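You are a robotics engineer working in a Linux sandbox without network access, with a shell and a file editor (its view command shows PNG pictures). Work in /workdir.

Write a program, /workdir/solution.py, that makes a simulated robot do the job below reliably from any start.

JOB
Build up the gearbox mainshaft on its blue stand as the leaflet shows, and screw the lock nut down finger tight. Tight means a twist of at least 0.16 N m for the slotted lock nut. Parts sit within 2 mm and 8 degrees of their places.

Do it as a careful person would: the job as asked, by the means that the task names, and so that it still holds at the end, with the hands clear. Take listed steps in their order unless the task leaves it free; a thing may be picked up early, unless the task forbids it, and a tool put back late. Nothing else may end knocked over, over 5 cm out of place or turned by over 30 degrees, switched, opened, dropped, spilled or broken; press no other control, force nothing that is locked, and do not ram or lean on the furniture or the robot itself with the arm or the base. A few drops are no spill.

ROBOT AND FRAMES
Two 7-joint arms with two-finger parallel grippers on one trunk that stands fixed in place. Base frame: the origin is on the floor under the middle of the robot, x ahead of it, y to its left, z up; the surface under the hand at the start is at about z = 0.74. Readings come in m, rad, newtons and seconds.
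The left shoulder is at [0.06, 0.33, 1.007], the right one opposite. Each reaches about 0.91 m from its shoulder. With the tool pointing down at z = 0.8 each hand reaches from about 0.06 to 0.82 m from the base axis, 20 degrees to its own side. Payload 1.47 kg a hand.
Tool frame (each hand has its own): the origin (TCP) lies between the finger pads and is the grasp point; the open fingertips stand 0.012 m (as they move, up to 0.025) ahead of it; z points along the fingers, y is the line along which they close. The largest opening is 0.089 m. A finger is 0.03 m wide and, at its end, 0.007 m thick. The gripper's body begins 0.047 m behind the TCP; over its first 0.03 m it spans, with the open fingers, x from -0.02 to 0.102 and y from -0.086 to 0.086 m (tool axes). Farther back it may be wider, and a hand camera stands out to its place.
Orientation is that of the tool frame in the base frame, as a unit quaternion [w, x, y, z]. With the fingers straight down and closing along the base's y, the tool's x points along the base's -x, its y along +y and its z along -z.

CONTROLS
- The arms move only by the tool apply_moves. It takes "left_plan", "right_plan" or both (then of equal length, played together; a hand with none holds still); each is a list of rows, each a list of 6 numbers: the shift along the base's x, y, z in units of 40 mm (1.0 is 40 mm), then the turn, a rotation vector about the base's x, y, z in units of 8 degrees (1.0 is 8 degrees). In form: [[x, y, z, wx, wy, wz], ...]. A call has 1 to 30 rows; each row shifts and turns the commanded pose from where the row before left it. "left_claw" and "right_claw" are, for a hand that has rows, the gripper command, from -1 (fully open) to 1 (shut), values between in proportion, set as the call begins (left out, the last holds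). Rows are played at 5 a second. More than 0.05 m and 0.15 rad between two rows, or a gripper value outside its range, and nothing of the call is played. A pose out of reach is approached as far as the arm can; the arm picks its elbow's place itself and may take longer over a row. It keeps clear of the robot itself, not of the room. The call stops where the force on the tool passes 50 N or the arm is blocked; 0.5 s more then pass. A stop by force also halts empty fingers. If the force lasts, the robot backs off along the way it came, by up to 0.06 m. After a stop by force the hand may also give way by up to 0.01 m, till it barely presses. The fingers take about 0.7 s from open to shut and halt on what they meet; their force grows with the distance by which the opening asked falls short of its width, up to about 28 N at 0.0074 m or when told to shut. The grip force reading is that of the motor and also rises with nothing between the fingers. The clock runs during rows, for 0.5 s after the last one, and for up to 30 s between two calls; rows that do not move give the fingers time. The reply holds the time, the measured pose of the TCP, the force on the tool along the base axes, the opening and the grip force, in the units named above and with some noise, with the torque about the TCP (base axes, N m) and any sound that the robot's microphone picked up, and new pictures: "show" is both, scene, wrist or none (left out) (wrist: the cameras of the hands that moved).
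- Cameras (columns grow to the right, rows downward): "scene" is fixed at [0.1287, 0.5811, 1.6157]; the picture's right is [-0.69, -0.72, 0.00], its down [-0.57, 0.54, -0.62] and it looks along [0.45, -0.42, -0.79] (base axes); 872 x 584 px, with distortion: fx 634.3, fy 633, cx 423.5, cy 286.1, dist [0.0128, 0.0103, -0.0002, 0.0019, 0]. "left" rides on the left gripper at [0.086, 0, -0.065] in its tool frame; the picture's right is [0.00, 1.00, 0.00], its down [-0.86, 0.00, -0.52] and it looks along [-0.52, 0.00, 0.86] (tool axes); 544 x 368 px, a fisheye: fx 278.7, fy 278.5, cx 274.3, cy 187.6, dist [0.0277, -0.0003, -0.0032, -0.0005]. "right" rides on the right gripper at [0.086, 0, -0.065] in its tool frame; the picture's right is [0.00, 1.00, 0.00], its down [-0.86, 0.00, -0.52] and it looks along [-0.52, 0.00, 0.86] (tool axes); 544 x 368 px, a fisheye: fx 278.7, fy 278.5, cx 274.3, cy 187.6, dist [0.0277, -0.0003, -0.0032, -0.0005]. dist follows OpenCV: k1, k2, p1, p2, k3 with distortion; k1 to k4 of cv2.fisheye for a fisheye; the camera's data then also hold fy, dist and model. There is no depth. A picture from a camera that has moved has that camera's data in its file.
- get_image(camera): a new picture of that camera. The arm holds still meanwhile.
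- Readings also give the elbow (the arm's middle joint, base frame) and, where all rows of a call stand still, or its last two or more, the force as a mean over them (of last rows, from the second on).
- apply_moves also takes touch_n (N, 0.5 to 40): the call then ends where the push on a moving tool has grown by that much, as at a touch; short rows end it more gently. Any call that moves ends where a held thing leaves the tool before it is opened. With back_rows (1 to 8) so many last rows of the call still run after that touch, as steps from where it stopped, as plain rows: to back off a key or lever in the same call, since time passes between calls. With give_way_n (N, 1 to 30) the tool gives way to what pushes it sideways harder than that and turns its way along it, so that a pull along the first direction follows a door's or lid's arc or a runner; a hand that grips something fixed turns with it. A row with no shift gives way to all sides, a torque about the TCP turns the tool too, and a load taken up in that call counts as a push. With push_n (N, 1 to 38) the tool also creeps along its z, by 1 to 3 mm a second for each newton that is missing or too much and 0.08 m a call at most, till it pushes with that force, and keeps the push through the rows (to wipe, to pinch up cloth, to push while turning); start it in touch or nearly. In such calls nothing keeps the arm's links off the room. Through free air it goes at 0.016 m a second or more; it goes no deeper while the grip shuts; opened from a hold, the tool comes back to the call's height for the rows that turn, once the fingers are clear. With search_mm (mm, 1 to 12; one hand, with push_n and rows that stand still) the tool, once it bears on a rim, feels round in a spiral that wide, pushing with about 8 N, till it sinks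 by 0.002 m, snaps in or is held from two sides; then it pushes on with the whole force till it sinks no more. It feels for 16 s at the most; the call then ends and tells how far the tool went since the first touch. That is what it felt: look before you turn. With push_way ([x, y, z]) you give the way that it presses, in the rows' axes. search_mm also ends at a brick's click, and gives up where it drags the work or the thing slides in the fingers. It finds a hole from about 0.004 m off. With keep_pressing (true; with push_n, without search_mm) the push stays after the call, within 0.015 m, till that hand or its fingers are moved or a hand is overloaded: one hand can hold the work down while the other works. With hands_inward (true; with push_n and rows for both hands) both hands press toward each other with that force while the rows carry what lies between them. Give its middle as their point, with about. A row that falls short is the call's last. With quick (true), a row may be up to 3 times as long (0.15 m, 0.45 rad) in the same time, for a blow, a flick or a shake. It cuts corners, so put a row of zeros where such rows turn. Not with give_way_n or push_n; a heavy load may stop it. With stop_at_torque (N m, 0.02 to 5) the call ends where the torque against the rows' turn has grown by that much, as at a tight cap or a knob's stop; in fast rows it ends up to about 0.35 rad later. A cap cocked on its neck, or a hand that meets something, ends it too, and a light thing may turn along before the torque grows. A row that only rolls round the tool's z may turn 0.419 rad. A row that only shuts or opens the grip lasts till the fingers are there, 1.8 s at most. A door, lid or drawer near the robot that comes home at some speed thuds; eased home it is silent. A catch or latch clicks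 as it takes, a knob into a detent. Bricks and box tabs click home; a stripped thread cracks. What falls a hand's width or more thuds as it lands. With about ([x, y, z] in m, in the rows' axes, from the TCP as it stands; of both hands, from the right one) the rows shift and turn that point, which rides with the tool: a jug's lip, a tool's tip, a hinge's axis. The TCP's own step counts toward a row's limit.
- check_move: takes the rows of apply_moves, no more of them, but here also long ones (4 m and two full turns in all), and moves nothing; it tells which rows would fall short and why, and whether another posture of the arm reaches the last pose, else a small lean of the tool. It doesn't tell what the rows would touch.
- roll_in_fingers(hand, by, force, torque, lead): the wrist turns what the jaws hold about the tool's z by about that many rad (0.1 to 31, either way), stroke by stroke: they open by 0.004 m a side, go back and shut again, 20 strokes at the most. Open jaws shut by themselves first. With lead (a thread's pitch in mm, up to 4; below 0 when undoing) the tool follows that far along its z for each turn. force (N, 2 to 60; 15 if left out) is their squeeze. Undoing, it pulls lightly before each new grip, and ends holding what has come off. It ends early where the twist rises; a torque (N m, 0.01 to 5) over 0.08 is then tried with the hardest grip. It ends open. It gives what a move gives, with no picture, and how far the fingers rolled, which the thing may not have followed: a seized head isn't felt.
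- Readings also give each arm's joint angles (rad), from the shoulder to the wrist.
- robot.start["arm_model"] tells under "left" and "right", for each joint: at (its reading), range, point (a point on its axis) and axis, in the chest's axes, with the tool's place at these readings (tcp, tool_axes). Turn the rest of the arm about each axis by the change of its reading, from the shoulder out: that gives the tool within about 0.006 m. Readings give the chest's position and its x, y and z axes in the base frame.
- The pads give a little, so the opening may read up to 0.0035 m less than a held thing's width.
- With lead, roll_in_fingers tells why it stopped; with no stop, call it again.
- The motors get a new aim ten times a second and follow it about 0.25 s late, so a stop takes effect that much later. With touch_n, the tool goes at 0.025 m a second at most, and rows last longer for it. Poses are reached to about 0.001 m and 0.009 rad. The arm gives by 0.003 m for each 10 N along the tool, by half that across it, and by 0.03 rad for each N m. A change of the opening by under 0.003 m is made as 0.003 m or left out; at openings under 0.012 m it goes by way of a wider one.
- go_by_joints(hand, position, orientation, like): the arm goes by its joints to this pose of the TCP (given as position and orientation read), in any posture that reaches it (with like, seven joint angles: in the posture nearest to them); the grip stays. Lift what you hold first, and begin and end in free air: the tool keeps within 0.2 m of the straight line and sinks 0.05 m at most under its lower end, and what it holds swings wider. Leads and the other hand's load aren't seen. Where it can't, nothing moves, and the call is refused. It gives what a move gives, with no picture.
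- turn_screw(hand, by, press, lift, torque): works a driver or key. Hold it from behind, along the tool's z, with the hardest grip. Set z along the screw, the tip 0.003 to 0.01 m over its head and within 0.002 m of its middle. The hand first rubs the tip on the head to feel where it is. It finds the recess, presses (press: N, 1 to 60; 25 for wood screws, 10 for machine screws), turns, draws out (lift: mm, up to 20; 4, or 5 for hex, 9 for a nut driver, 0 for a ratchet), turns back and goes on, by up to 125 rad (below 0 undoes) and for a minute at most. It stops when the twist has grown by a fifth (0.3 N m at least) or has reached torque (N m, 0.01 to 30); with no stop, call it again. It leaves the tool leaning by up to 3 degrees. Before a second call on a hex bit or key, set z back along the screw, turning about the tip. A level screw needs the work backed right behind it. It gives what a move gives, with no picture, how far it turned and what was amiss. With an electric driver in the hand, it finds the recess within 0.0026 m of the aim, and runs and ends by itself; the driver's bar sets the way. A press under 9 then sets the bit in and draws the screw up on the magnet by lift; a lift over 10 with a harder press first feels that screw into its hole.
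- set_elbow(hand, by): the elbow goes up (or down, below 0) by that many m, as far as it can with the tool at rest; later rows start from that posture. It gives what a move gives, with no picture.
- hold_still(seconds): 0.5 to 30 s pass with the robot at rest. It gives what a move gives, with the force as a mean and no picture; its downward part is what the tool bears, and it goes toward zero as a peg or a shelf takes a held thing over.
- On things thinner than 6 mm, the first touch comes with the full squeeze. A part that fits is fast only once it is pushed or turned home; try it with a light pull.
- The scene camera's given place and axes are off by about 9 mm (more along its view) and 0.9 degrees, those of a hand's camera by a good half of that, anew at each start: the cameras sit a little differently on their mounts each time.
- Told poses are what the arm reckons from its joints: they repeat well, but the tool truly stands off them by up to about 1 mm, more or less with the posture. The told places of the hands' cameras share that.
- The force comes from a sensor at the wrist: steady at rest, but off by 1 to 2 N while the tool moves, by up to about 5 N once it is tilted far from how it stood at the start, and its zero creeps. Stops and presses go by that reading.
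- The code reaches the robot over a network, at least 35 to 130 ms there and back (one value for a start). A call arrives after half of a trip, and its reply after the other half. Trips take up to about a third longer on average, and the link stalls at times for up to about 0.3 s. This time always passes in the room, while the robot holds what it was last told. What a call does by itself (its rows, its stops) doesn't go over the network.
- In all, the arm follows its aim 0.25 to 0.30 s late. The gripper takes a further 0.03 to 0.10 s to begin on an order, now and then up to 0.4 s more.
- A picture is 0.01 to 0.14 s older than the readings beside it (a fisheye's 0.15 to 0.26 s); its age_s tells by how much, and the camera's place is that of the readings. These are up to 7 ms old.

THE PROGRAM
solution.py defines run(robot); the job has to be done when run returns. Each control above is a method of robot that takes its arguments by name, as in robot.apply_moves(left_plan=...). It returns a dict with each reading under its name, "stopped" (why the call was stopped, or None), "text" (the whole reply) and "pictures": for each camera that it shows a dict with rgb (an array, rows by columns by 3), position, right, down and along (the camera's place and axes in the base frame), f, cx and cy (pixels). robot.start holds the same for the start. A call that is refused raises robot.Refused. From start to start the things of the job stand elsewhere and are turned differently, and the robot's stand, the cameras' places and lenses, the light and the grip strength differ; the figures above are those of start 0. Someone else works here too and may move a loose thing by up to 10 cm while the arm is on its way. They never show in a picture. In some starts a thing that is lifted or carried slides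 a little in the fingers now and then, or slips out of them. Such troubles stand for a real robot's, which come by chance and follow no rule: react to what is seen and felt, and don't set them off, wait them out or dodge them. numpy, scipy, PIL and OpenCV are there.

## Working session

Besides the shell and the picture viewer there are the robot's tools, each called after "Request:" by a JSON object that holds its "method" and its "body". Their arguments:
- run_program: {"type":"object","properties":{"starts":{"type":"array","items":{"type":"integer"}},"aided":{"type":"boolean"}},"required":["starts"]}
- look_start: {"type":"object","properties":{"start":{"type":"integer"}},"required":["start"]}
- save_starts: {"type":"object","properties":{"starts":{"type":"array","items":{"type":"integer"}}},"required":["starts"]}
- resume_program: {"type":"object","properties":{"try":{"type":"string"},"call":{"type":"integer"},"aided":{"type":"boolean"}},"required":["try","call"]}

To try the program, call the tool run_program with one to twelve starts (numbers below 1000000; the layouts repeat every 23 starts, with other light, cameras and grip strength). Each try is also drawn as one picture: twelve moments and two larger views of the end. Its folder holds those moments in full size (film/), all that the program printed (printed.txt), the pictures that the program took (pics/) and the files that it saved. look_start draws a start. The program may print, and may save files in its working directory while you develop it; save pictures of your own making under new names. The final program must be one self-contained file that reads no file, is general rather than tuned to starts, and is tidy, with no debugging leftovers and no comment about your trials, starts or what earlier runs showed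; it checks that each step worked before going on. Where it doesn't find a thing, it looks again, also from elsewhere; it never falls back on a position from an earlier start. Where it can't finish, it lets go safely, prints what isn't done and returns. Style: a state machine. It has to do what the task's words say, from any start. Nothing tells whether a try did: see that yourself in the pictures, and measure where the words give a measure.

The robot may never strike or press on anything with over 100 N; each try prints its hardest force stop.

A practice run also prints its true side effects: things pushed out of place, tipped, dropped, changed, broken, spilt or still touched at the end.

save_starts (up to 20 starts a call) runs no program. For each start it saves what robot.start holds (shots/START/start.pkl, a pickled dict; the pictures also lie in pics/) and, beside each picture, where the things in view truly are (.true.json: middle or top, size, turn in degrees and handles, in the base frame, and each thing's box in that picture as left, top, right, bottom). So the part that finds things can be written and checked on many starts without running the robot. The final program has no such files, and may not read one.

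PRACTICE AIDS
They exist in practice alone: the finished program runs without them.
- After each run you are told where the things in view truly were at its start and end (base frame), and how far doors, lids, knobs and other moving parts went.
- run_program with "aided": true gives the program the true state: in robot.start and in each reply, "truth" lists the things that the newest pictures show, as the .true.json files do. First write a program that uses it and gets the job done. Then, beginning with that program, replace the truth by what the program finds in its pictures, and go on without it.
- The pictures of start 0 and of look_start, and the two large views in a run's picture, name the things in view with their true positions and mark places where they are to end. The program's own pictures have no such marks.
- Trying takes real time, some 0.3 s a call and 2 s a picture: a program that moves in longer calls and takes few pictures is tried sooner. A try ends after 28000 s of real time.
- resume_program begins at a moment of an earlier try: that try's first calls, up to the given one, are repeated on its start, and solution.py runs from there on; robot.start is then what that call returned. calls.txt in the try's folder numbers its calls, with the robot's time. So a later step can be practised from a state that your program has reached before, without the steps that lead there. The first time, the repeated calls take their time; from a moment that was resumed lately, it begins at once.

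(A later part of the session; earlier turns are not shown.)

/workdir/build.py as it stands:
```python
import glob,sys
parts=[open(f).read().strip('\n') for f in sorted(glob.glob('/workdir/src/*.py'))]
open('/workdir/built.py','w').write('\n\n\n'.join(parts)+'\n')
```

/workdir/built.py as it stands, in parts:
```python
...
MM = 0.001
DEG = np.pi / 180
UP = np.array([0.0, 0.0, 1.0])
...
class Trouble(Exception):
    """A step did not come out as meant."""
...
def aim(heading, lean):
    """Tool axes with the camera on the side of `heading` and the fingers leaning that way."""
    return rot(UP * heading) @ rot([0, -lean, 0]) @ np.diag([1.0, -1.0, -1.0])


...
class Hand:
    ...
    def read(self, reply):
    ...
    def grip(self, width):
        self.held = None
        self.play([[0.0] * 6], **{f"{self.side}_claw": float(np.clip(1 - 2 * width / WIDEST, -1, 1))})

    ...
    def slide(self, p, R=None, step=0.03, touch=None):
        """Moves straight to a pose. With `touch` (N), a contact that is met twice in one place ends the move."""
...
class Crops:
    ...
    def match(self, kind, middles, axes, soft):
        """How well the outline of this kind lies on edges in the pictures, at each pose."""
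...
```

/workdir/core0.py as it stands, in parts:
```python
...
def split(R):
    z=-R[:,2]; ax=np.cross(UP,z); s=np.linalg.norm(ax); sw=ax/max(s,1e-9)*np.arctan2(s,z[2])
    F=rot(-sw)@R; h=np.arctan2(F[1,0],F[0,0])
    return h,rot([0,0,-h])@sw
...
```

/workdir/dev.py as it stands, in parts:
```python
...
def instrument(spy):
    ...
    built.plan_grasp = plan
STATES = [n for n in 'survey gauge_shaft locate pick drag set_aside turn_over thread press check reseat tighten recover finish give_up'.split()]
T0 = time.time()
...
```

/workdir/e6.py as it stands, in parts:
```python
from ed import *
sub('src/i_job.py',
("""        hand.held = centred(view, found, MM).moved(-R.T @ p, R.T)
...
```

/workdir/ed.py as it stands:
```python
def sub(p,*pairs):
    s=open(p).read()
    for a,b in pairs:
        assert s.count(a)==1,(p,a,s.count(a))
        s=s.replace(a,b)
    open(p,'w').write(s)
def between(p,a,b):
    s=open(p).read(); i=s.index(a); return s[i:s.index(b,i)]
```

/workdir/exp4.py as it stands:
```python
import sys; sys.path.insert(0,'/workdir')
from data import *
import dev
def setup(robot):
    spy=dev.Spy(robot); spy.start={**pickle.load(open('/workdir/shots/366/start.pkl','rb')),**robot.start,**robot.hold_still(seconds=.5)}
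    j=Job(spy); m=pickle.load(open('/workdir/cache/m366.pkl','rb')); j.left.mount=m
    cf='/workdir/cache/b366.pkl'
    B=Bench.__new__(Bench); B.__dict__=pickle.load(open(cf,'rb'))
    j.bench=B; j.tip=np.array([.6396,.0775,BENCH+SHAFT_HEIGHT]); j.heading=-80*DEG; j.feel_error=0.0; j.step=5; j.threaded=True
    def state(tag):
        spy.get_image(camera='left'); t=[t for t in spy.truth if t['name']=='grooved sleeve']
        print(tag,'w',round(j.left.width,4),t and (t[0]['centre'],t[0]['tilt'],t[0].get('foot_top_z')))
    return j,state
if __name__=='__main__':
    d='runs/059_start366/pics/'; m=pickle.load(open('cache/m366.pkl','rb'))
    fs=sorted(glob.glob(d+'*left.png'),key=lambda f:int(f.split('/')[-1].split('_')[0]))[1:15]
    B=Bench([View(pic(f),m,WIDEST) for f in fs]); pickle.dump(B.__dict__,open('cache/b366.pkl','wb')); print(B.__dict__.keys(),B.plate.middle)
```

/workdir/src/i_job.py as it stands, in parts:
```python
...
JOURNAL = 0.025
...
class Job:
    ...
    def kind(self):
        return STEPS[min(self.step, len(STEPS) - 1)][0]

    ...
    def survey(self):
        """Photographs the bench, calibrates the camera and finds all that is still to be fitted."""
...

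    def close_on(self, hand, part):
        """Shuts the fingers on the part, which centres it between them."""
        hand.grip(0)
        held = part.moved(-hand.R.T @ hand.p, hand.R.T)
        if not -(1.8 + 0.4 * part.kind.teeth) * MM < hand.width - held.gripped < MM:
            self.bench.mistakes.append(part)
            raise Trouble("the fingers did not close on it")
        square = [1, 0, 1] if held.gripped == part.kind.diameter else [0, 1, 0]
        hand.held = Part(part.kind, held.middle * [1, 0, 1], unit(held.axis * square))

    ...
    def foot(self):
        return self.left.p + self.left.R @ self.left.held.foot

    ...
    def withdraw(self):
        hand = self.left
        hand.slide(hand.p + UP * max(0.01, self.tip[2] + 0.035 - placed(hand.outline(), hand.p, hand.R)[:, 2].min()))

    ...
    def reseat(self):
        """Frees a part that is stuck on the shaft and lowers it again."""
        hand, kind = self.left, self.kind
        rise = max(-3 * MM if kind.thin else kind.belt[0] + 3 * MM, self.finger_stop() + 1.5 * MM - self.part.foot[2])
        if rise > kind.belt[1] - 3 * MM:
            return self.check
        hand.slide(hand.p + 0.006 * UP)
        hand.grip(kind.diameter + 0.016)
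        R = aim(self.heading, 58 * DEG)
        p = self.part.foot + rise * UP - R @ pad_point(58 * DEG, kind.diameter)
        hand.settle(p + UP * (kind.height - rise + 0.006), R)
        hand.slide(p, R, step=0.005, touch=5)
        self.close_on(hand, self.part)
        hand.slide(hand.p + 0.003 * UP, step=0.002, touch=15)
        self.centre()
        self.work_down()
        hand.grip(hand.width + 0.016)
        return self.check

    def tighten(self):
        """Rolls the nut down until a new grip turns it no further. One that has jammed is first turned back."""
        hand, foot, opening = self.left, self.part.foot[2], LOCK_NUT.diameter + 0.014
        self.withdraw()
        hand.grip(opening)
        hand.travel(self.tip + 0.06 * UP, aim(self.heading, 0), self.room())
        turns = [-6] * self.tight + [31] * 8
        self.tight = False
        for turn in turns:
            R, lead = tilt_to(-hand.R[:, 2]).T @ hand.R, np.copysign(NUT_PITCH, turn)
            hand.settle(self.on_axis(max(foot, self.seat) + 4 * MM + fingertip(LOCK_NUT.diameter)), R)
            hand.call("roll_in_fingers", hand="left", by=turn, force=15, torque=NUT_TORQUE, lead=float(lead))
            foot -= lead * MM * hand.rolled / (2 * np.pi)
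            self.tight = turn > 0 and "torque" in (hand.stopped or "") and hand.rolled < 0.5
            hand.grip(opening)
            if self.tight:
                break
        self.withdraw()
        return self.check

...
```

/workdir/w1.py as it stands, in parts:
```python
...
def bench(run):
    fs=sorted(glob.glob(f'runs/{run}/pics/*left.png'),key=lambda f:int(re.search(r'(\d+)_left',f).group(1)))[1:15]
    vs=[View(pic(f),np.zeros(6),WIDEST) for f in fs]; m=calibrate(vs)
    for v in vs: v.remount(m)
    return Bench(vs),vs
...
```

```bash
cd /workdir; python3 - <<'E'
import glob,re
for f in sorted(glob.glob('runs/0[2-5]*/printed.txt')):
    L=open(f).read().split('\n'); seq={}
    prev=None; out=[]
    for i,l in enumerate(L):
        m=re.match(r'(.*): \+([0-9.]+) mm from',l)
        if m and float(m[2])>=1.5 and 'nut' not in m[1] and 'ball' not in m[1]: out.append(f"{l.replace(' mm from its seat','')} -> {L[i+1].split(': ')[-1].replace(' mm from its seat','')}")
    if out: print(f.split('/')[1],' | '.join(out[:4]))
E
```

```text
023_start23 steel washer: +1.7 -> +1.7 | steel washer: +1.7 -> +1.8 | steel washer: +1.8 -> +1.8 | steel washer: +1.8 -> +1.7
023_start24 steel washer: +1.8 -> +1.8 | steel washer: +1.8 -> +1.5 | steel washer: +1.5 -> +1.7 | steel washer: +1.7 -> +1.6
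023_start26 steel washer: +1.5 -> +1.6 | steel washer: +1.6 -> +1.7 | steel washer: +1.7 -> +1.6 | steel washer: +1.6 -> +1.6
023_start32 steel washer: +1.5 -> +1.6 | steel washer: +1.6 -> +1.4
023_start34 steel washer: +1.5 -> +1.5 | steel washer: +1.5 -> +11.1
023_start36 steel washer: +1.7 -> +1.6 | steel washer: +1.6 -> +1.7 | steel washer: +1.7 -> +1.8 | steel washer: +1.8 -> +1.6
024_start53 bronze thrust washer: +40.3 -> -0.1
025_start96 medium gear: +5.7 -> +5.7 | medium gear: +5.7 -> +5.5 | medium gear: +5.5 -> +5.8 | medium gear: +5.8 -> +5.5
039_start222 large needle bearing: +14.0 -> +14.5 | large needle bearing: +14.5 -> +14.6 | large needle bearing: +14.6 -> +14.1 | large needle bearing: +14.1 -> +14.6
059_start366 grooved sleeve: +10.8 -> the fingers did not close on it | grooved sleeve: +11.5 -> the grooved sleeve slipped out of the fingers | brass synchro ring: +20.0 -> the fingers did not close on it | brass synchro ring: +11.9 -> the brass synchro ring slipped out of the fingers
```

```bash
cd /workdir; cat > e7.py <<'E'
from ed import *
sub('src/i_job.py',
("    def close_on(self, hand, part):","    def close_on(self, hand, part, slack=MM):"),
("hand.width - held.gripped < MM:","hand.width - held.gripped < slack:"),
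("""        hand.grip(kind.diameter + 0.016)
        R = aim(self.heading, 58 * DEG)""","""        hand.grip(kind.diameter + 0.022)
        R = aim(self.heading, 58 * DEG)"""),
("""        self.close_on(hand, self.part)
        hand.slide(hand.p + 0.003""","""        if kind.bore > JOURNAL + 0.012:
            return self.take_off
        self.close_on(hand, self.part)
        hand.slide(hand.p + 0.003"""),
("""    def tighten(self):""","""    def take_off(self):
        \"\"\"Lifts off a part whose wide bore may have let it tip, so that it can be taken anew from the bench.\"\"\"
        hand = self.left
        self.close_on(hand, self.part, slack=6 * MM)
        hand.slide(hand.p + UP * (self.tip[2] + 0.025 - self.foot[2]), step=0.005, touch=15)
        if self.foot[2] < self.tip[2] + 0.02:
            raise Trouble("it does not come off the shaft")
        self.withdraw()
        self.threaded = False
        return self.set_aside

    def tighten(self):"""))
E
PYTHONPATH=. python3 e7.py && python3 build.py && sed -i "s/check reseat tighten/check reseat take_off tighten/" dev.py; cat > solution.py <<'E'
import sys; sys.path.insert(0,'/workdir')
from exp4 import *
def run(robot):
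    j,state=setup(robot); dev.instrument(j.left.robot); j.withdraw()
    j.survey(); real=j.survey; j.survey=lambda:(setattr(j,'survey',real),j.recover)[1]
    loc=j.locate; j.locate=lambda: loc() if j.step<7 else None
    j.run(); state('end')
E
```

```text
(no output)
```

Request:
{"method": "resume_program", "body": {"try": "059_start366", "call": 479, "aided": true}}

```text
start 366: the program ran to its end; ended at 1055 s after 289 calls; force stops 0; side effects: none; picture: runs/065_start366/film.png
truly, at the start (base frame, m): bronze thrust washer middle [0.664, -0.208, 0.759], turned -94.0 degrees; large needle bearing middle [0.437, 0.055, 0.753], turned -126.0 degrees; large gear middle [0.599, 0.273, 0.761], turned -125.0 degrees; brass synchro ring middle [0.752, -0.123, 0.761], turned -94.0 degrees; splined hub middle [0.521, 0.383, 0.756], turned 18.0 degrees; grooved sleeve middle [0.705, 0.06, 0.756], turned 169.0 degrees; brass synchro ring middle [0.747, -0.213, 0.761], turned -94.0 degrees; small needle bearing middle [0.443, -0.056, 0.752], turned -4.0 degrees; medium gear middle [0.538, 0.123, 0.752], turned 124.0 degrees; black spacer middle [0.573, -0.148, 0.755], turned 146.0 degrees; small gear middle [0.496, 0.285, 0.757], turned -2.0 degrees; ball bearing middle [0.584, 0.003, 0.746], turned -49.0 degrees; steel washer middle [0.529, -0.199, 0.759], turned -94.0 degrees; slotted lock nut middle [0.679, 0.377, 0.746], turned 114.0 degrees; parts board middle [0.503, 0.292, 0.751], turned -104.0 degrees
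truly, at the end (base frame, m): large gear middle [0.641, 0.077, 0.8], turned -134.0 degrees; splined hub middle [0.64, 0.077, 0.821], turned 58.0 degrees; grooved sleeve middle [0.64, 0.077, 0.821], turned -171.0 degrees; brass synchro ring middle [0.64, 0.077, 0.832], turned -114.0 degrees; small needle bearing middle [0.443, -0.056, 0.752], turned -4.0 degrees; medium gear middle [0.538, 0.123, 0.752], turned 124.0 degrees; black spacer middle [0.573, -0.148, 0.755], turned 146.0 degrees; small gear middle [0.496, 0.285, 0.757], turned -2.0 degrees; ball bearing middle [0.584, 0.003, 0.746], turned -49.0 degrees; steel washer middle [0.529, -0.199, 0.759], turned -94.0 degrees; slotted lock nut middle [0.679, 0.377, 0.746], turned 114.0 degrees; leaflet middle [0.923, 0.091, 0.873], turned -93.0 degrees; parts board middle [0.503, 0.292, 0.751], turned -104.0 degrees; parts board middle [0.642, -0.161, 0.751], turned -94.0 degrees
grooved sleeve: +10.8 mm from its seat
grooved sleeve: neither hand can reach it
grooved sleeve: -0.5 mm from its seat
brass synchro ring: it has moved
brass synchro ring: -0.6 mm from its seat
end w 0.0459 ([0.64, 0.077, 0.821], 0, [0.81, 0.831])
```

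```bash
cd /workdir; cp built_059.py solution.py; d=$(ls -d runs/* | tail -1); echo $d; grep -v "go_by\|hold_s\|image" $d/log.txt | cut -c1-230 | sed -n 1,110p
```

```text
runs/065_start366
  #1 t=671.1 l apply_ {'d': [0.0, 0.0, 138.9, 0.0, 0.0, 0.0], 'n': 5} -> p=[0.6301 0.0875 0.9667] w=0.0755 F=[ 0.2 -0.2 -0.2] T=[-0.02  0.    0.  ] 
  #2 t=671.9 l apply_ {'d': [3.1, -0.1, 7.6, -0.9, -1.0, -0.9], 'n': 1} -> p=[0.634 0.088 0.975] w=0.0755 F=[ 0.  -0.5 -0.5] T=[-0.04 -0.04  0.04] 
== survey step 5 grooved sleeve attempts 0 t=672 cpu=1 real=25
  #3 t=672.9 l apply_ {'left_claw': -1.0, 'd': [0.0, 0.0, 0.0, 0.0, 0.0, 0.0], 'n': 1} -> p=[0.6339 0.0878 0.9752] w=0.0887 F=[ 0.2 -0.5 -0.6] T=[-0.05 -0.03  0.01] 
   found grooved sleeve [0.6774 0.0695 0.7695] 97 -0.11 
   found brass synchro ring [ 0.7466 -0.2117  0.7594] 3 0.44 
   found small needle bearing [ 0.4429 -0.0549  0.7511] 1 0.38 
   found medium gear [0.538  0.1231 0.7519] 3 0.42 
   found black spacer [ 0.5735 -0.147   0.7547] 4 0.24 
   found small gear [0.4966 0.2853 0.7573] 4 0.43 
   found ball bearing [0.5837 0.0035 0.7452] 1 0.16 
   found steel washer [ 0.5291 -0.1984  0.7595] 3 0.43 
   found slotted lock nut [0.6781 0.3775 0.7455] 2 0.32 
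   truly [([0.644, 0.071, 0.833], 26, -175.0)]
== recover step 5 grooved sleeve attempts 0 t=736 cpu=14 real=94
  #58 t=749.0 l apply_ {'left_claw': -1.0, 'd': [0.0, 0.0, 0.0, 0.0, 0.0, 0.0], 'n': 1} -> p=[0.5164 0.0214 0.9812] w=0.0887 F=[ 0.6 -0.3 -0.3] T=[ 0.01  0.11 -0.04] 
== check step 5 grooved sleeve attempts 0 t=751 cpu=15 real=104
  #60 t=751.7 l apply_ {'d': [0.0, 0.0, 0.0, 0.0, 0.0, 0.0], 'n': 1} -> p=[0.64   0.0776 0.9869] w=0.0887 F=[ 0.7 -0.1 -0.5] T=[-0.09  0.05 -0.09] 
  #61 t=752.8 l apply_ {'d': [-2.7, 12.7, -22.4, -0.3, 0.0, 0.1], 'n': 2} -> p=[0.6374 0.0903 0.9642] w=0.0887 F=[ 0.7 -0.2 -0.7] T=[-0.08  0.04 -0.09] 
  #62 t=754.0 l apply_ {'left_claw': -0.22747747747747749, 'd': [0.0, 0.0, 0.0, 0.0, 0.0, 0.0], 'n': 1} -> p=[0.6373 0.0903 0.9642] w=0.0547 F=[ 0.5 -0.3 -0.3] T=[-0.02  0.03 -0.06] 
  #63 t=759.2 l apply_ {'touch_n': 8, 'd': [0.0, 0.0, -119.6, 0.3, -0.1, -0.2], 'n': 24} -> p=[0.6383 0.0902 0.8653] w=0.0547 F=[ 1.  -0.5  0.2] T=[-0.06  0.02 -0.08] stopped in row 23 (left hand): the force on the tool changed by
  #64 t=760.4 l apply_ {'touch_n': 8, 'd': [-1.0, 0.1, -20.7, 0.3, 0.5, -0.0], 'n': 5} -> p=[0.6383 0.0904 0.8654] w=0.0547 F=[ 0.8 -0.4  1.5] T=[-0.09  0.   -0.11] stopped in row 3 (left hand): the force on the tool changed by as
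== reseat step 5 grooved sleeve attempts 1 t=760 cpu=15 real=116
  #65 t=761.4 l apply_ {'d': [0.0, 0.0, 6.0, 0.0, 0.0, 0.0], 'n': 1} -> p=[0.6371 0.0908 0.8708] w=0.0547 F=[ 0.6  0.1 -0.4] T=[-0.07  0.04 -0.09] 
  #66 t=762.5 l apply_ {'left_claw': -0.8468468468468466, 'd': [0.0, 0.0, 0.0, 0.0, 0.0, 0.0], 'n': 1} -> p=[0.6371 0.0907 0.8709] w=0.0816 F=[ 0.3 -0.1 -0.2] T=[-0.03  0.02 -0.04] 
  #67 t=763.5 l apply_ {'d': [1.1, -5.2, 1.3, 5.8, 1.0, 0.1], 'n': 2} -> p=[0.6385 0.0857 0.8725] w=0.0816 F=[ 0.6  0.  -0.3] T=[-0.05  0.05 -0.07] 
  #68 t=765.1 l apply_ {'touch_n': 5, 'd': [-0.3, -0.2, -24.3, 0.0, -0.3, 0.2], 'n': 5} -> p=[0.6378 0.0855 0.8476] w=0.0816 F=[ 0.7 -0.2  0.1] T=[ 0.02  0.06 -0.09] 
== take_off step 5 grooved sleeve attempts 1 t=765 cpu=15 real=121
  #69 t=766.7 l apply_ {'left_claw': 1.0, 'd': [0.0, 0.0, 0.0, 0.0, 0.0, 0.0], 'n': 1} -> p=[0.6405 0.087  0.8493] w=0.0612 F=[4.9 0.3 1.2] T=[-0.02 -0.05 -0.01] 
  #70 t=772.2 l apply_ {'touch_n': 15, 'd': [0.0, 0.0, 120.0, 0.0, 0.0, 0.0], 'n': 25} -> p=[0.6374 0.0853 0.9677] w=0.0612 F=[ 0.7 -0.2 -1.1] T=[ 0.03  0.06 -0.08] 
  #71 t=773.0 l apply_ {'touch_n': 15, 'd': [3.1, 1.7, 1.6, 0.0, -0.5, 0.2], 'n': 1} -> p=[0.6407 0.0868 0.9697] w=0.0612 F=[ 0.7 -0.1 -1.5] T=[-0.02  0.07 -0.08] 
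  #72 t=773.8 l apply_ {'d': [0.0, 0.0, 10.1, 0.0, 0.0, 0.0], 'n': 1} -> p=[0.6407 0.0868 0.9798] w=0.0612 F=[ 0.5  0.  -1.5] T=[-0.03  0.05 -0.06] 
== set_aside step 5 grooved sleeve attempts 1 t=774 cpu=15 real=136
  #78 t=781.4 l apply_ {'d': [-0.1, 1.0, -25.4, -0.1, 0.1, 0.2], 'n': 2} -> p=[0.4445 0.086  0.7877] w=0.0592 F=[ 1.1 -0.1 -1.1] T=[ 0.03  0.08 -0.13] 
  #79 t=782.9 l apply_ {'touch_n': 4, 'd': [0.1, -0.5, -23.9, -0.1, 0.1, -0.1], 'n': 6} -> p=[0.4448 0.0861 0.7788] w=0.0592 F=[ 0.6 -0.1 -1.2] T=[ 0.01  0.04 -0.09] stopped in row 4 (left hand): the force on the tool changed by a
  #80 t=784.1 l apply_ {'touch_n': 4, 'd': [-0.2, -0.6, -15.0, -0.0, 0.0, -0.1], 'n': 4} -> p=[0.4443 0.0849 0.7741] w=0.0592 F=[ 0.9  0.2 -1.4] T=[-0.03  0.07 -0.08] stopped in row 3 (left hand): the force on the tool changed by 
  #81 t=785.5 l apply_ {'touch_n': 4, 'd': [0.3, 0.6, -10.3, 0.2, -0.2, -0.2], 'n': 3} -> p=[0.445  0.0863 0.7681] w=0.0592 F=[1.1 0.  0.2] T=[-0.06  0.07 -0.05] stopped in row 3 (left hand): the force on the tool changed by as mu
  #82 t=786.6 l apply_ {'touch_n': 4, 'd': [-0.4, -0.8, -4.3, 0.2, 0.1, 0.3], 'n': 2} -> p=[0.4449 0.0864 0.7681] w=0.0592 F=[0.4 0.3 0.2] T=[-0.03  0.09 -0.1 ] stopped in row 2 (left hand): the force on the tool changed by as muc
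  #83 t=787.6 l apply_ {'left_claw': -0.6936936936936937, 'd': [0.0, 0.0, 0.0, 0.0, 0.0, 0.0], 'n': 1} -> p=[0.4448 0.0865 0.7681] w=0.0755 F=[0.9 0.1 0. ] T=[-0.02  0.07 -0.09] 
  #84 t=788.6 l apply_ {'d': [0.0, 0.0, 55.0, 0.0, 0.0, 0.0], 'n': 2} -> p=[0.4439 0.0861 0.8223] w=0.0755 F=[0.7 0.3 0. ] T=[-0.03  0.06 -0.06] 
== locate step 5 grooved sleeve attempts 2 t=789 cpu=15 real=156
  #85 t=789.5 l apply_ {'left_claw': -1.0, 'd': [0.0, 0.0, 0.0, 0.0, 0.0, 0.0], 'n': 1} -> p=[0.4444 0.086  0.8226] w=0.0887 F=[ 1.   0.  -0.4] T=[-0.06  0.11 -0.11] 
   measure grooved sleeve at [0.6771 0.0784 0.7699] tilt 95.7 score 0.16 | err [ 33.1   7.4 -63.1] true tilt 26 yaw -175.0
== pick step 5 grooved sleeve attempts 2 t=790 cpu=15 real=157
   grasp left None
   grasp right None
== drag step 5 grooved sleeve attempts 2 t=790 cpu=16 real=158
!! drag: neither hand can reach it
== recover step 5 grooved sleeve attempts 3 t=790 cpu=16 real=158
  #86 t=791.7 l apply_ {'left_claw': -1.0, 'd': [0.0, 0.0, 0.0, 0.0, 0.0, 0.0], 'n': 1} -> p=[0.4444 0.086  0.8225] w=0.0887 F=[1.  0.2 0. ] T=[-0.03  0.08 -0.09] 
== survey step 5 grooved sleeve attempts 3 t=792 cpu=16 real=159
  #87 t=792.5 l apply_ {'left_claw': -1.0, 'd': [0.0, 0.0, 0.0, 0.0, 0.0, 0.0], 'n': 1} -> p=[0.4444 0.086  0.8225] w=0.0887 F=[ 1.  -0.1  0. ] T=[-0.01  0.07 -0.11] 
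   found grooved sleeve [0.4364 0.0717 0.7505] 1 0.68 
   found brass synchro ring [ 0.7465 -0.2119  0.759 ] 2 0.47 
   found small needle bearing [ 0.4429 -0.0546  0.7512] 1 0.36 
   found medium gear [0.5381 0.1237 0.752 ] 3 0.56 
   found black spacer [ 0.5734 -0.147   0.7548] 4 0.31 
   found small gear [0.4968 0.2849 0.756 ] 6 0.39 
   found ball bearing [0.5838 0.0034 0.7452] 1 0.23 
   found steel washer [ 0.5288 -0.1984  0.758 ] 4 0.36 
   found slotted lock nut [0.6783 0.3776 0.7455] 2 0.31 
   truly [([0.436, 0.071, 0.75], 0, 138.0)]
== locate step 5 grooved sleeve attempts 3 t=855 cpu=30 real=225
  #142 t=868.4 l apply_ {'left_claw': -1.0, 'd': [0.0, 0.0, 0.0, 0.0, 0.0, 0.0], 'n': 1} -> p=[0.4947 0.0414 0.9805] w=0.0887 F=[ 0.5 -0.2  0.2] T=[ 0.03  0.06 -0.03] 
   measure grooved sleeve at [0.4363 0.0725 0.7505] tilt 0.0 score 0.38 | err [0.3 1.5 0.5] true tilt 0 yaw 138.0
== pick step 5 grooved sleeve attempts 3 t=876 cpu=31 real=241
   grasp left lean 50 open 0.076 cost 0.38 p [0.4395 0.0767 0.7678] y [-0.79  0.61  0.  ]
  #151 t=877.5 l apply_ {'left_claw': -0.7117117117117115, 'd': [0.0, 0.0, 0.0, 0.0, 0.0, 0.0], 'n': 1} -> p=[0.5054 0.0025 0.8359] w=0.0755 F=[ 0.4 -0.2  0. ] T=[ 0.02  0.07 -0.01] 
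   measure grooved sleeve at [0.4363 0.0726 0.7505] tilt 0.0 score 0.36 | err [0.3 1.6 0.5] true tilt 0 yaw 138.0
   grasp left lean 50 open 0.076 cost 0.35 p [0.4397 0.0766 0.7678] y [-0.76  0.65 -0.  ]
  #155 t=881.5 l apply_ {'left_claw': -0.7117117117117115, 'd': [0.0, 0.0, 0.0, 0.0, 0.0, 0.0], 'n': 1} -> p=[0.4397 0.0769 0.8228] w=0.0755 F=[ 0.6 -0.1  0. ] T=[ 0.01  0.07 -0.06] 
  #157 t=883.3 l apply_ {'d': [-0.3, -0.5, -25.0, -0.1, -0.1, -0.0], 'n': 2} -> p=[0.4394 0.0762 0.7974] w=0.0755 F=[ 0.5 -0.5  0.3] T=[ 0.06  0.03 -0.08] 
  #158 t=885.1 l apply_ {'touch_n': 5, 'd': [0.3, 0.4, -29.6, -0.1, -0.1, -0.0], 'n': 6} -> p=[0.4391 0.0775 0.7681] w=0.0755 F=[ 0.8 -0.5  0.1] T=[ 0.05  0.08 -0.1 ] 
  #159 t=886.9 l apply_ {'left_claw': 1.0, 'd': [0.0, 0.0, 0.0, 0.0, 0.0, 0.0], 'n': 1} -> p=[0.4394 0.0776 0.7682] w=0.0598 F=[ 0.8 -0.3  0. ] T=[ 0.    0.08 -0.05] 
  #160 t=889.0 l apply_ {'d': [0.0, 0.0, 55.0, 0.0, 0.0, 0.0], 'n': 7} -> p=[0.4392 0.0779 0.8234] w=0.0598 F=[ 0.4 -0.2 -1.2] T=[ 0.01  0.03 -0.04] 
== thread step 5 grooved sleeve attempts 3 t=889 cpu=32 real=254
  #166 t=896.4 l apply_ {'d': [0.0, 0.0, -23.3, 0.0, 0.0, 0.0], 'n': 3} -> p=[0.6392 0.0831 0.9566] w=0.0598 F=[ 0.5 -0.1 -1.1] T=[ 0.02  0.06 -0.05] 
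   before  [-0.0099 -0.      0.0158] [ 0.7667 -0.     -0.642 ]
   in hand grooved sleeve at [0.6401 0.0779 0.9389] tilt 0.1 score 0.13 | err [ 0.1  1.9 -0.1] true tilt 0 yaw -172.0 held [-0.0101  0.      0.0155] [ 0.7665 -0.     -0.6422]
  #169 t=898.4 l apply_ {'d': [-0.4, -0.4, -0.0, -0.0, 0.0, -0.1], 'n': 1} -> p=[0.6384 0.0821 0.956 ] w=0.0598 F=[ 0.3 -0.3 -1. ] T=[ 0.06  0.05 -0.02] 
  #170 t=899.2 l apply_ {'d': [0.2, 0.5, 0.4, 0.1, 0.0, -0.0], 'n': 1} -> p=[0.6386 0.0823 0.9569] w=0.0598 F=[ 0.5 -0.2 -1.2] T=[ 0.02  0.06 -0.04] 
  #171 t=904.6 l apply_ {'touch_n': 5, 'd': [0.0, 0.0, -120.1, 0.0, 0.0, 0.0], 'n': 25} -> p=[0.639  0.0828 0.8543] w=0.0598 F=[ 0.2  0.1 -0.6] T=[ 0.05  0.04 -0.02] stopped in row 24 (left hand): the force on the tool changed by 
  #172 t=906.0 l apply_ {'touch_n': 5, 'd': [-0.4, -0.5, -17.5, 0.0, 0.0, 0.0], 'n': 4} -> p=[0.6388 0.0838 0.8386] w=0.0598 F=[0.9 1.7 2.8] T=[-0.04  0.03  0.  ] 
   foot over seat -0.2 True
  #173 t=907.8 l apply_ {'left_claw': -0.7072072072072073, 'd': [0.0, 0.0, 0.0, 0.0, 0.0, 0.0], 'n': 1} -> p=[0.6387 0.0838 0.8385] w=0.0765 F=[ 0.4 -0.4  0.2] T=[ 0.05  0.05 -0.02] 
== check step 5 grooved sleeve attempts 3 t=908 cpu=32 real=290
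  #174 t=909.0 l apply_ {'d': [0.0, 0.0, 38.5, 0.0, 0.0, 0.0], 'n': 3} -> p=[0.6381 0.0823 0.8753] w=0.0765 F=[ 0.2 -0.1  0. ] T=[ 0.01  0.03 -0.02] 
  #175 t=910.4 l apply_ {'d': [-0.8, 8.0, -0.8, -13.8, -2.6, 0.3], 'n': 4} -> p=[0.6368 0.0908 0.8738] w=0.0765 F=[ 0.1 -0.3 -0.1] T=[0.   0.01 0.  ] 
  #176 t=911.2 l apply_ {'d': [0.4, -0.3, 0.5, 0.1, 0.0, -0.3], 'n': 1} -> p=[0.6374 0.0908 0.8746] w=0.0765 F=[ 0.2 -0.2 -0.1] T=[-0.01  0.01 -0.02] 
  #177 t=912.4 l apply_ {'left_claw': -0.22747747747747749, 'd': [0.0, 0.0, 0.0, 0.0, 0.0, 0.0], 'n': 1} -> p=[0.6374 0.0907 0.8746] w=0.0544 F=[ 0.3  0.  -0.1] T=[-0.01  0.03 -0.03] 
  #178 t=914.4 l apply_ {'touch_n': 8, 'd': [-0.1, -0.3, -29.9, 0.2, 0.0, 0.1], 'n': 6} -> p=[0.6383 0.09   0.8541] w=0.0544 F=[0.1 0.4 1. ] T=[-0.02  0.06 -0.05] stopped in row 6 (left hand): the force on the tool changed by as m
  #179 t=915.6 l apply_ {'touch_n': 8, 'd': [-1.0, 0.4, -9.4, 0.1, 0.4, 0.2], 'n': 2} -> p=[0.6384 0.09   0.8541] w=0.0544 F=[0.2 0.2 1.1] T=[ 0.01  0.07 -0.06] stopped in row 2 (left hand): the force on the tool changed by as muc
  #180 t=917.1 l apply_ {'d': [0.0, 0.0, 120.5, 0.0, 0.0, 0.0], 'n': 5} -> p=[0.6373 0.0902 0.9743] w=0.0544 F=[ 0.5 -0.3 -0.1] T=[ 0.01  0.04 -0.05] 
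== locate step 6 brass synchro ring attempts 0 t=917 cpu=32 real=307
  #181 t=918.4 l apply_ {'left_claw': -1.0, 'd': [0.0, 0.0, 0.0, 0.0, 0.0, 0.0], 'n': 1} -> p=[0.6374 0.0901 0.9747] w=0.0887 F=[ 0.4 -0.3  0. ] T=[ 0.    0.04 -0.04] 
   measure brass synchro ring at [ 0.7455 -0.2111  0.761 ] tilt 0.0 score 0.41 | err [-1.5  1.9  0. ] true tilt 0 yaw -94.0
== pick step 6 brass synchro ring attempts 0 t=923 cpu=33 real=312
   grasp left lean 58 open 0.068 cost 0.54 p [ 0.7408 -0.2029  0.7795] y [-0.87 -0.5  -0.  ]
  #186 t=924.6 l apply_ {'left_claw': -0.5315315315315317, 'd': [0.0, 0.0, 0.0, 0.0, 0.0, 0.0], 'n': 1} -> p=[ 0.6607 -0.141   0.819 ] w=0.0680 F=[ 0.5 -0.3  0.4] T=[ 0.07  0.08 -0.04] 
   measure brass synchro ring at [ 0.7452 -0.2104  0.761 ] tilt 0.0 score 0.24 | err [-1.8  2.6  0. ] true tilt 0 yaw -94.0
!! pick: it has moved
== recover step 6 brass synchro ring attempts 1 t=928 cpu=34 real=318
  #191 t=929.6 l apply_ {'left_claw': -0.8018018018018018, 'd': [0.0, 0.0, 0.0, 0.0, 0.0, 0.0], 'n': 1} -> p=[ 0.7406 -0.2032  0.835 ] w=0.0799 F=[ 0.5 -0.3  0. ] T=[ 0.02  0.04 -0.04] 
== survey step 6 brass synchro ring attempts 1 t=930 cpu=34 real=319
  #192 t=930.7 l apply_ {'left_claw': -1.0, 'd': [0.0, 0.0, 0.0, 0.0, 0.0, 0.0], 'n': 1} -> p=[ 0.7406 -0.2032  0.835 ] w=0.0887 F=[ 0.3 -0.3  0.2] T=[ 0.03  0.04 -0.01] 
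   found brass synchro ring [ 0.7467 -0.2119  0.7588] 2 0.25 
   found small needle bearing [ 0.4426 -0.0547  0.7514] 1 0.36 
   found medium gear [0.5379 0.1233 0.7519] 2 0.38 
   found black spacer [ 0.5733 -0.1468  0.7549] 5 0.23 
   found small gear [0.4965 0.2852 0.7577] 4 0.43 
```

```bash
cd /workdir; python3 build.py; diff built_059.py built.py; awk 'length>120' built.py | wc -l; python3 -m pyflakes built.py 2>&1 | head; python3 -c "import built"; cp built.py built_066.py; cp built_066.py solution.py
```

```text
1372c1372
<     def close_on(self, hand, part):
---
>     def close_on(self, hand, part, slack=MM):
1376c1376
<         if not -(1.8 + 0.4 * part.kind.teeth) * MM < hand.width - held.gripped < MM:
---
>         if not -(1.8 + 0.4 * part.kind.teeth) * MM < hand.width - held.gripped < slack:
1448c1448,1451
<         hand.held = centred(view, found, MM).moved(-R.T @ p, R.T)
---
>         refined = centred(view, found, MM)
>         if np.linalg.norm(refined.middle - found.middle) < 2.3 * MM:    # farther off, it has found other edges
>             found = refined
>         hand.held = found.moved(-R.T @ p, R.T)
1580c1583,1584
<         if excess < 1.5 * MM and (self.tight or kind is not LOCK_NUT):
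---
>         askew = excess < -2.5 * MM and not kind.tube        # the fingertips may slide down a thin wall
>         if excess < 1.5 * MM and not askew and (self.tight or kind is not LOCK_NUT):
1584c1588
<         self.part = Part(kind, self.on_axis(self.seat + excess + kind.height / 2), UP)
---
>         self.part = Part(kind, self.on_axis(self.seat + abs(excess) + kind.height / 2), UP)
1597c1601
<         hand.grip(kind.diameter + 0.016)
---
>         hand.grip(kind.diameter + 0.022)
1601a1606,1607
>         if kind.bore > JOURNAL + 0.012:
>             return self.take_off
1607a1614,1624
> 
>     def take_off(self):
>         """Lifts off a part whose wide bore may have let it tip, so that it can be taken anew from the bench."""
>         hand = self.left
>         self.close_on(hand, self.part, slack=6 * MM)
>         hand.slide(hand.p + UP * (self.tip[2] + 0.025 - self.foot[2]), step=0.005, touch=15)
>         if self.foot[2] < self.tip[2] + 0.02:
>             raise Trouble("it does not come off the shaft")
>         self.withdraw()
>         self.threaded = False
>         return self.set_aside
0
python3.13: No module named pyflakes
```

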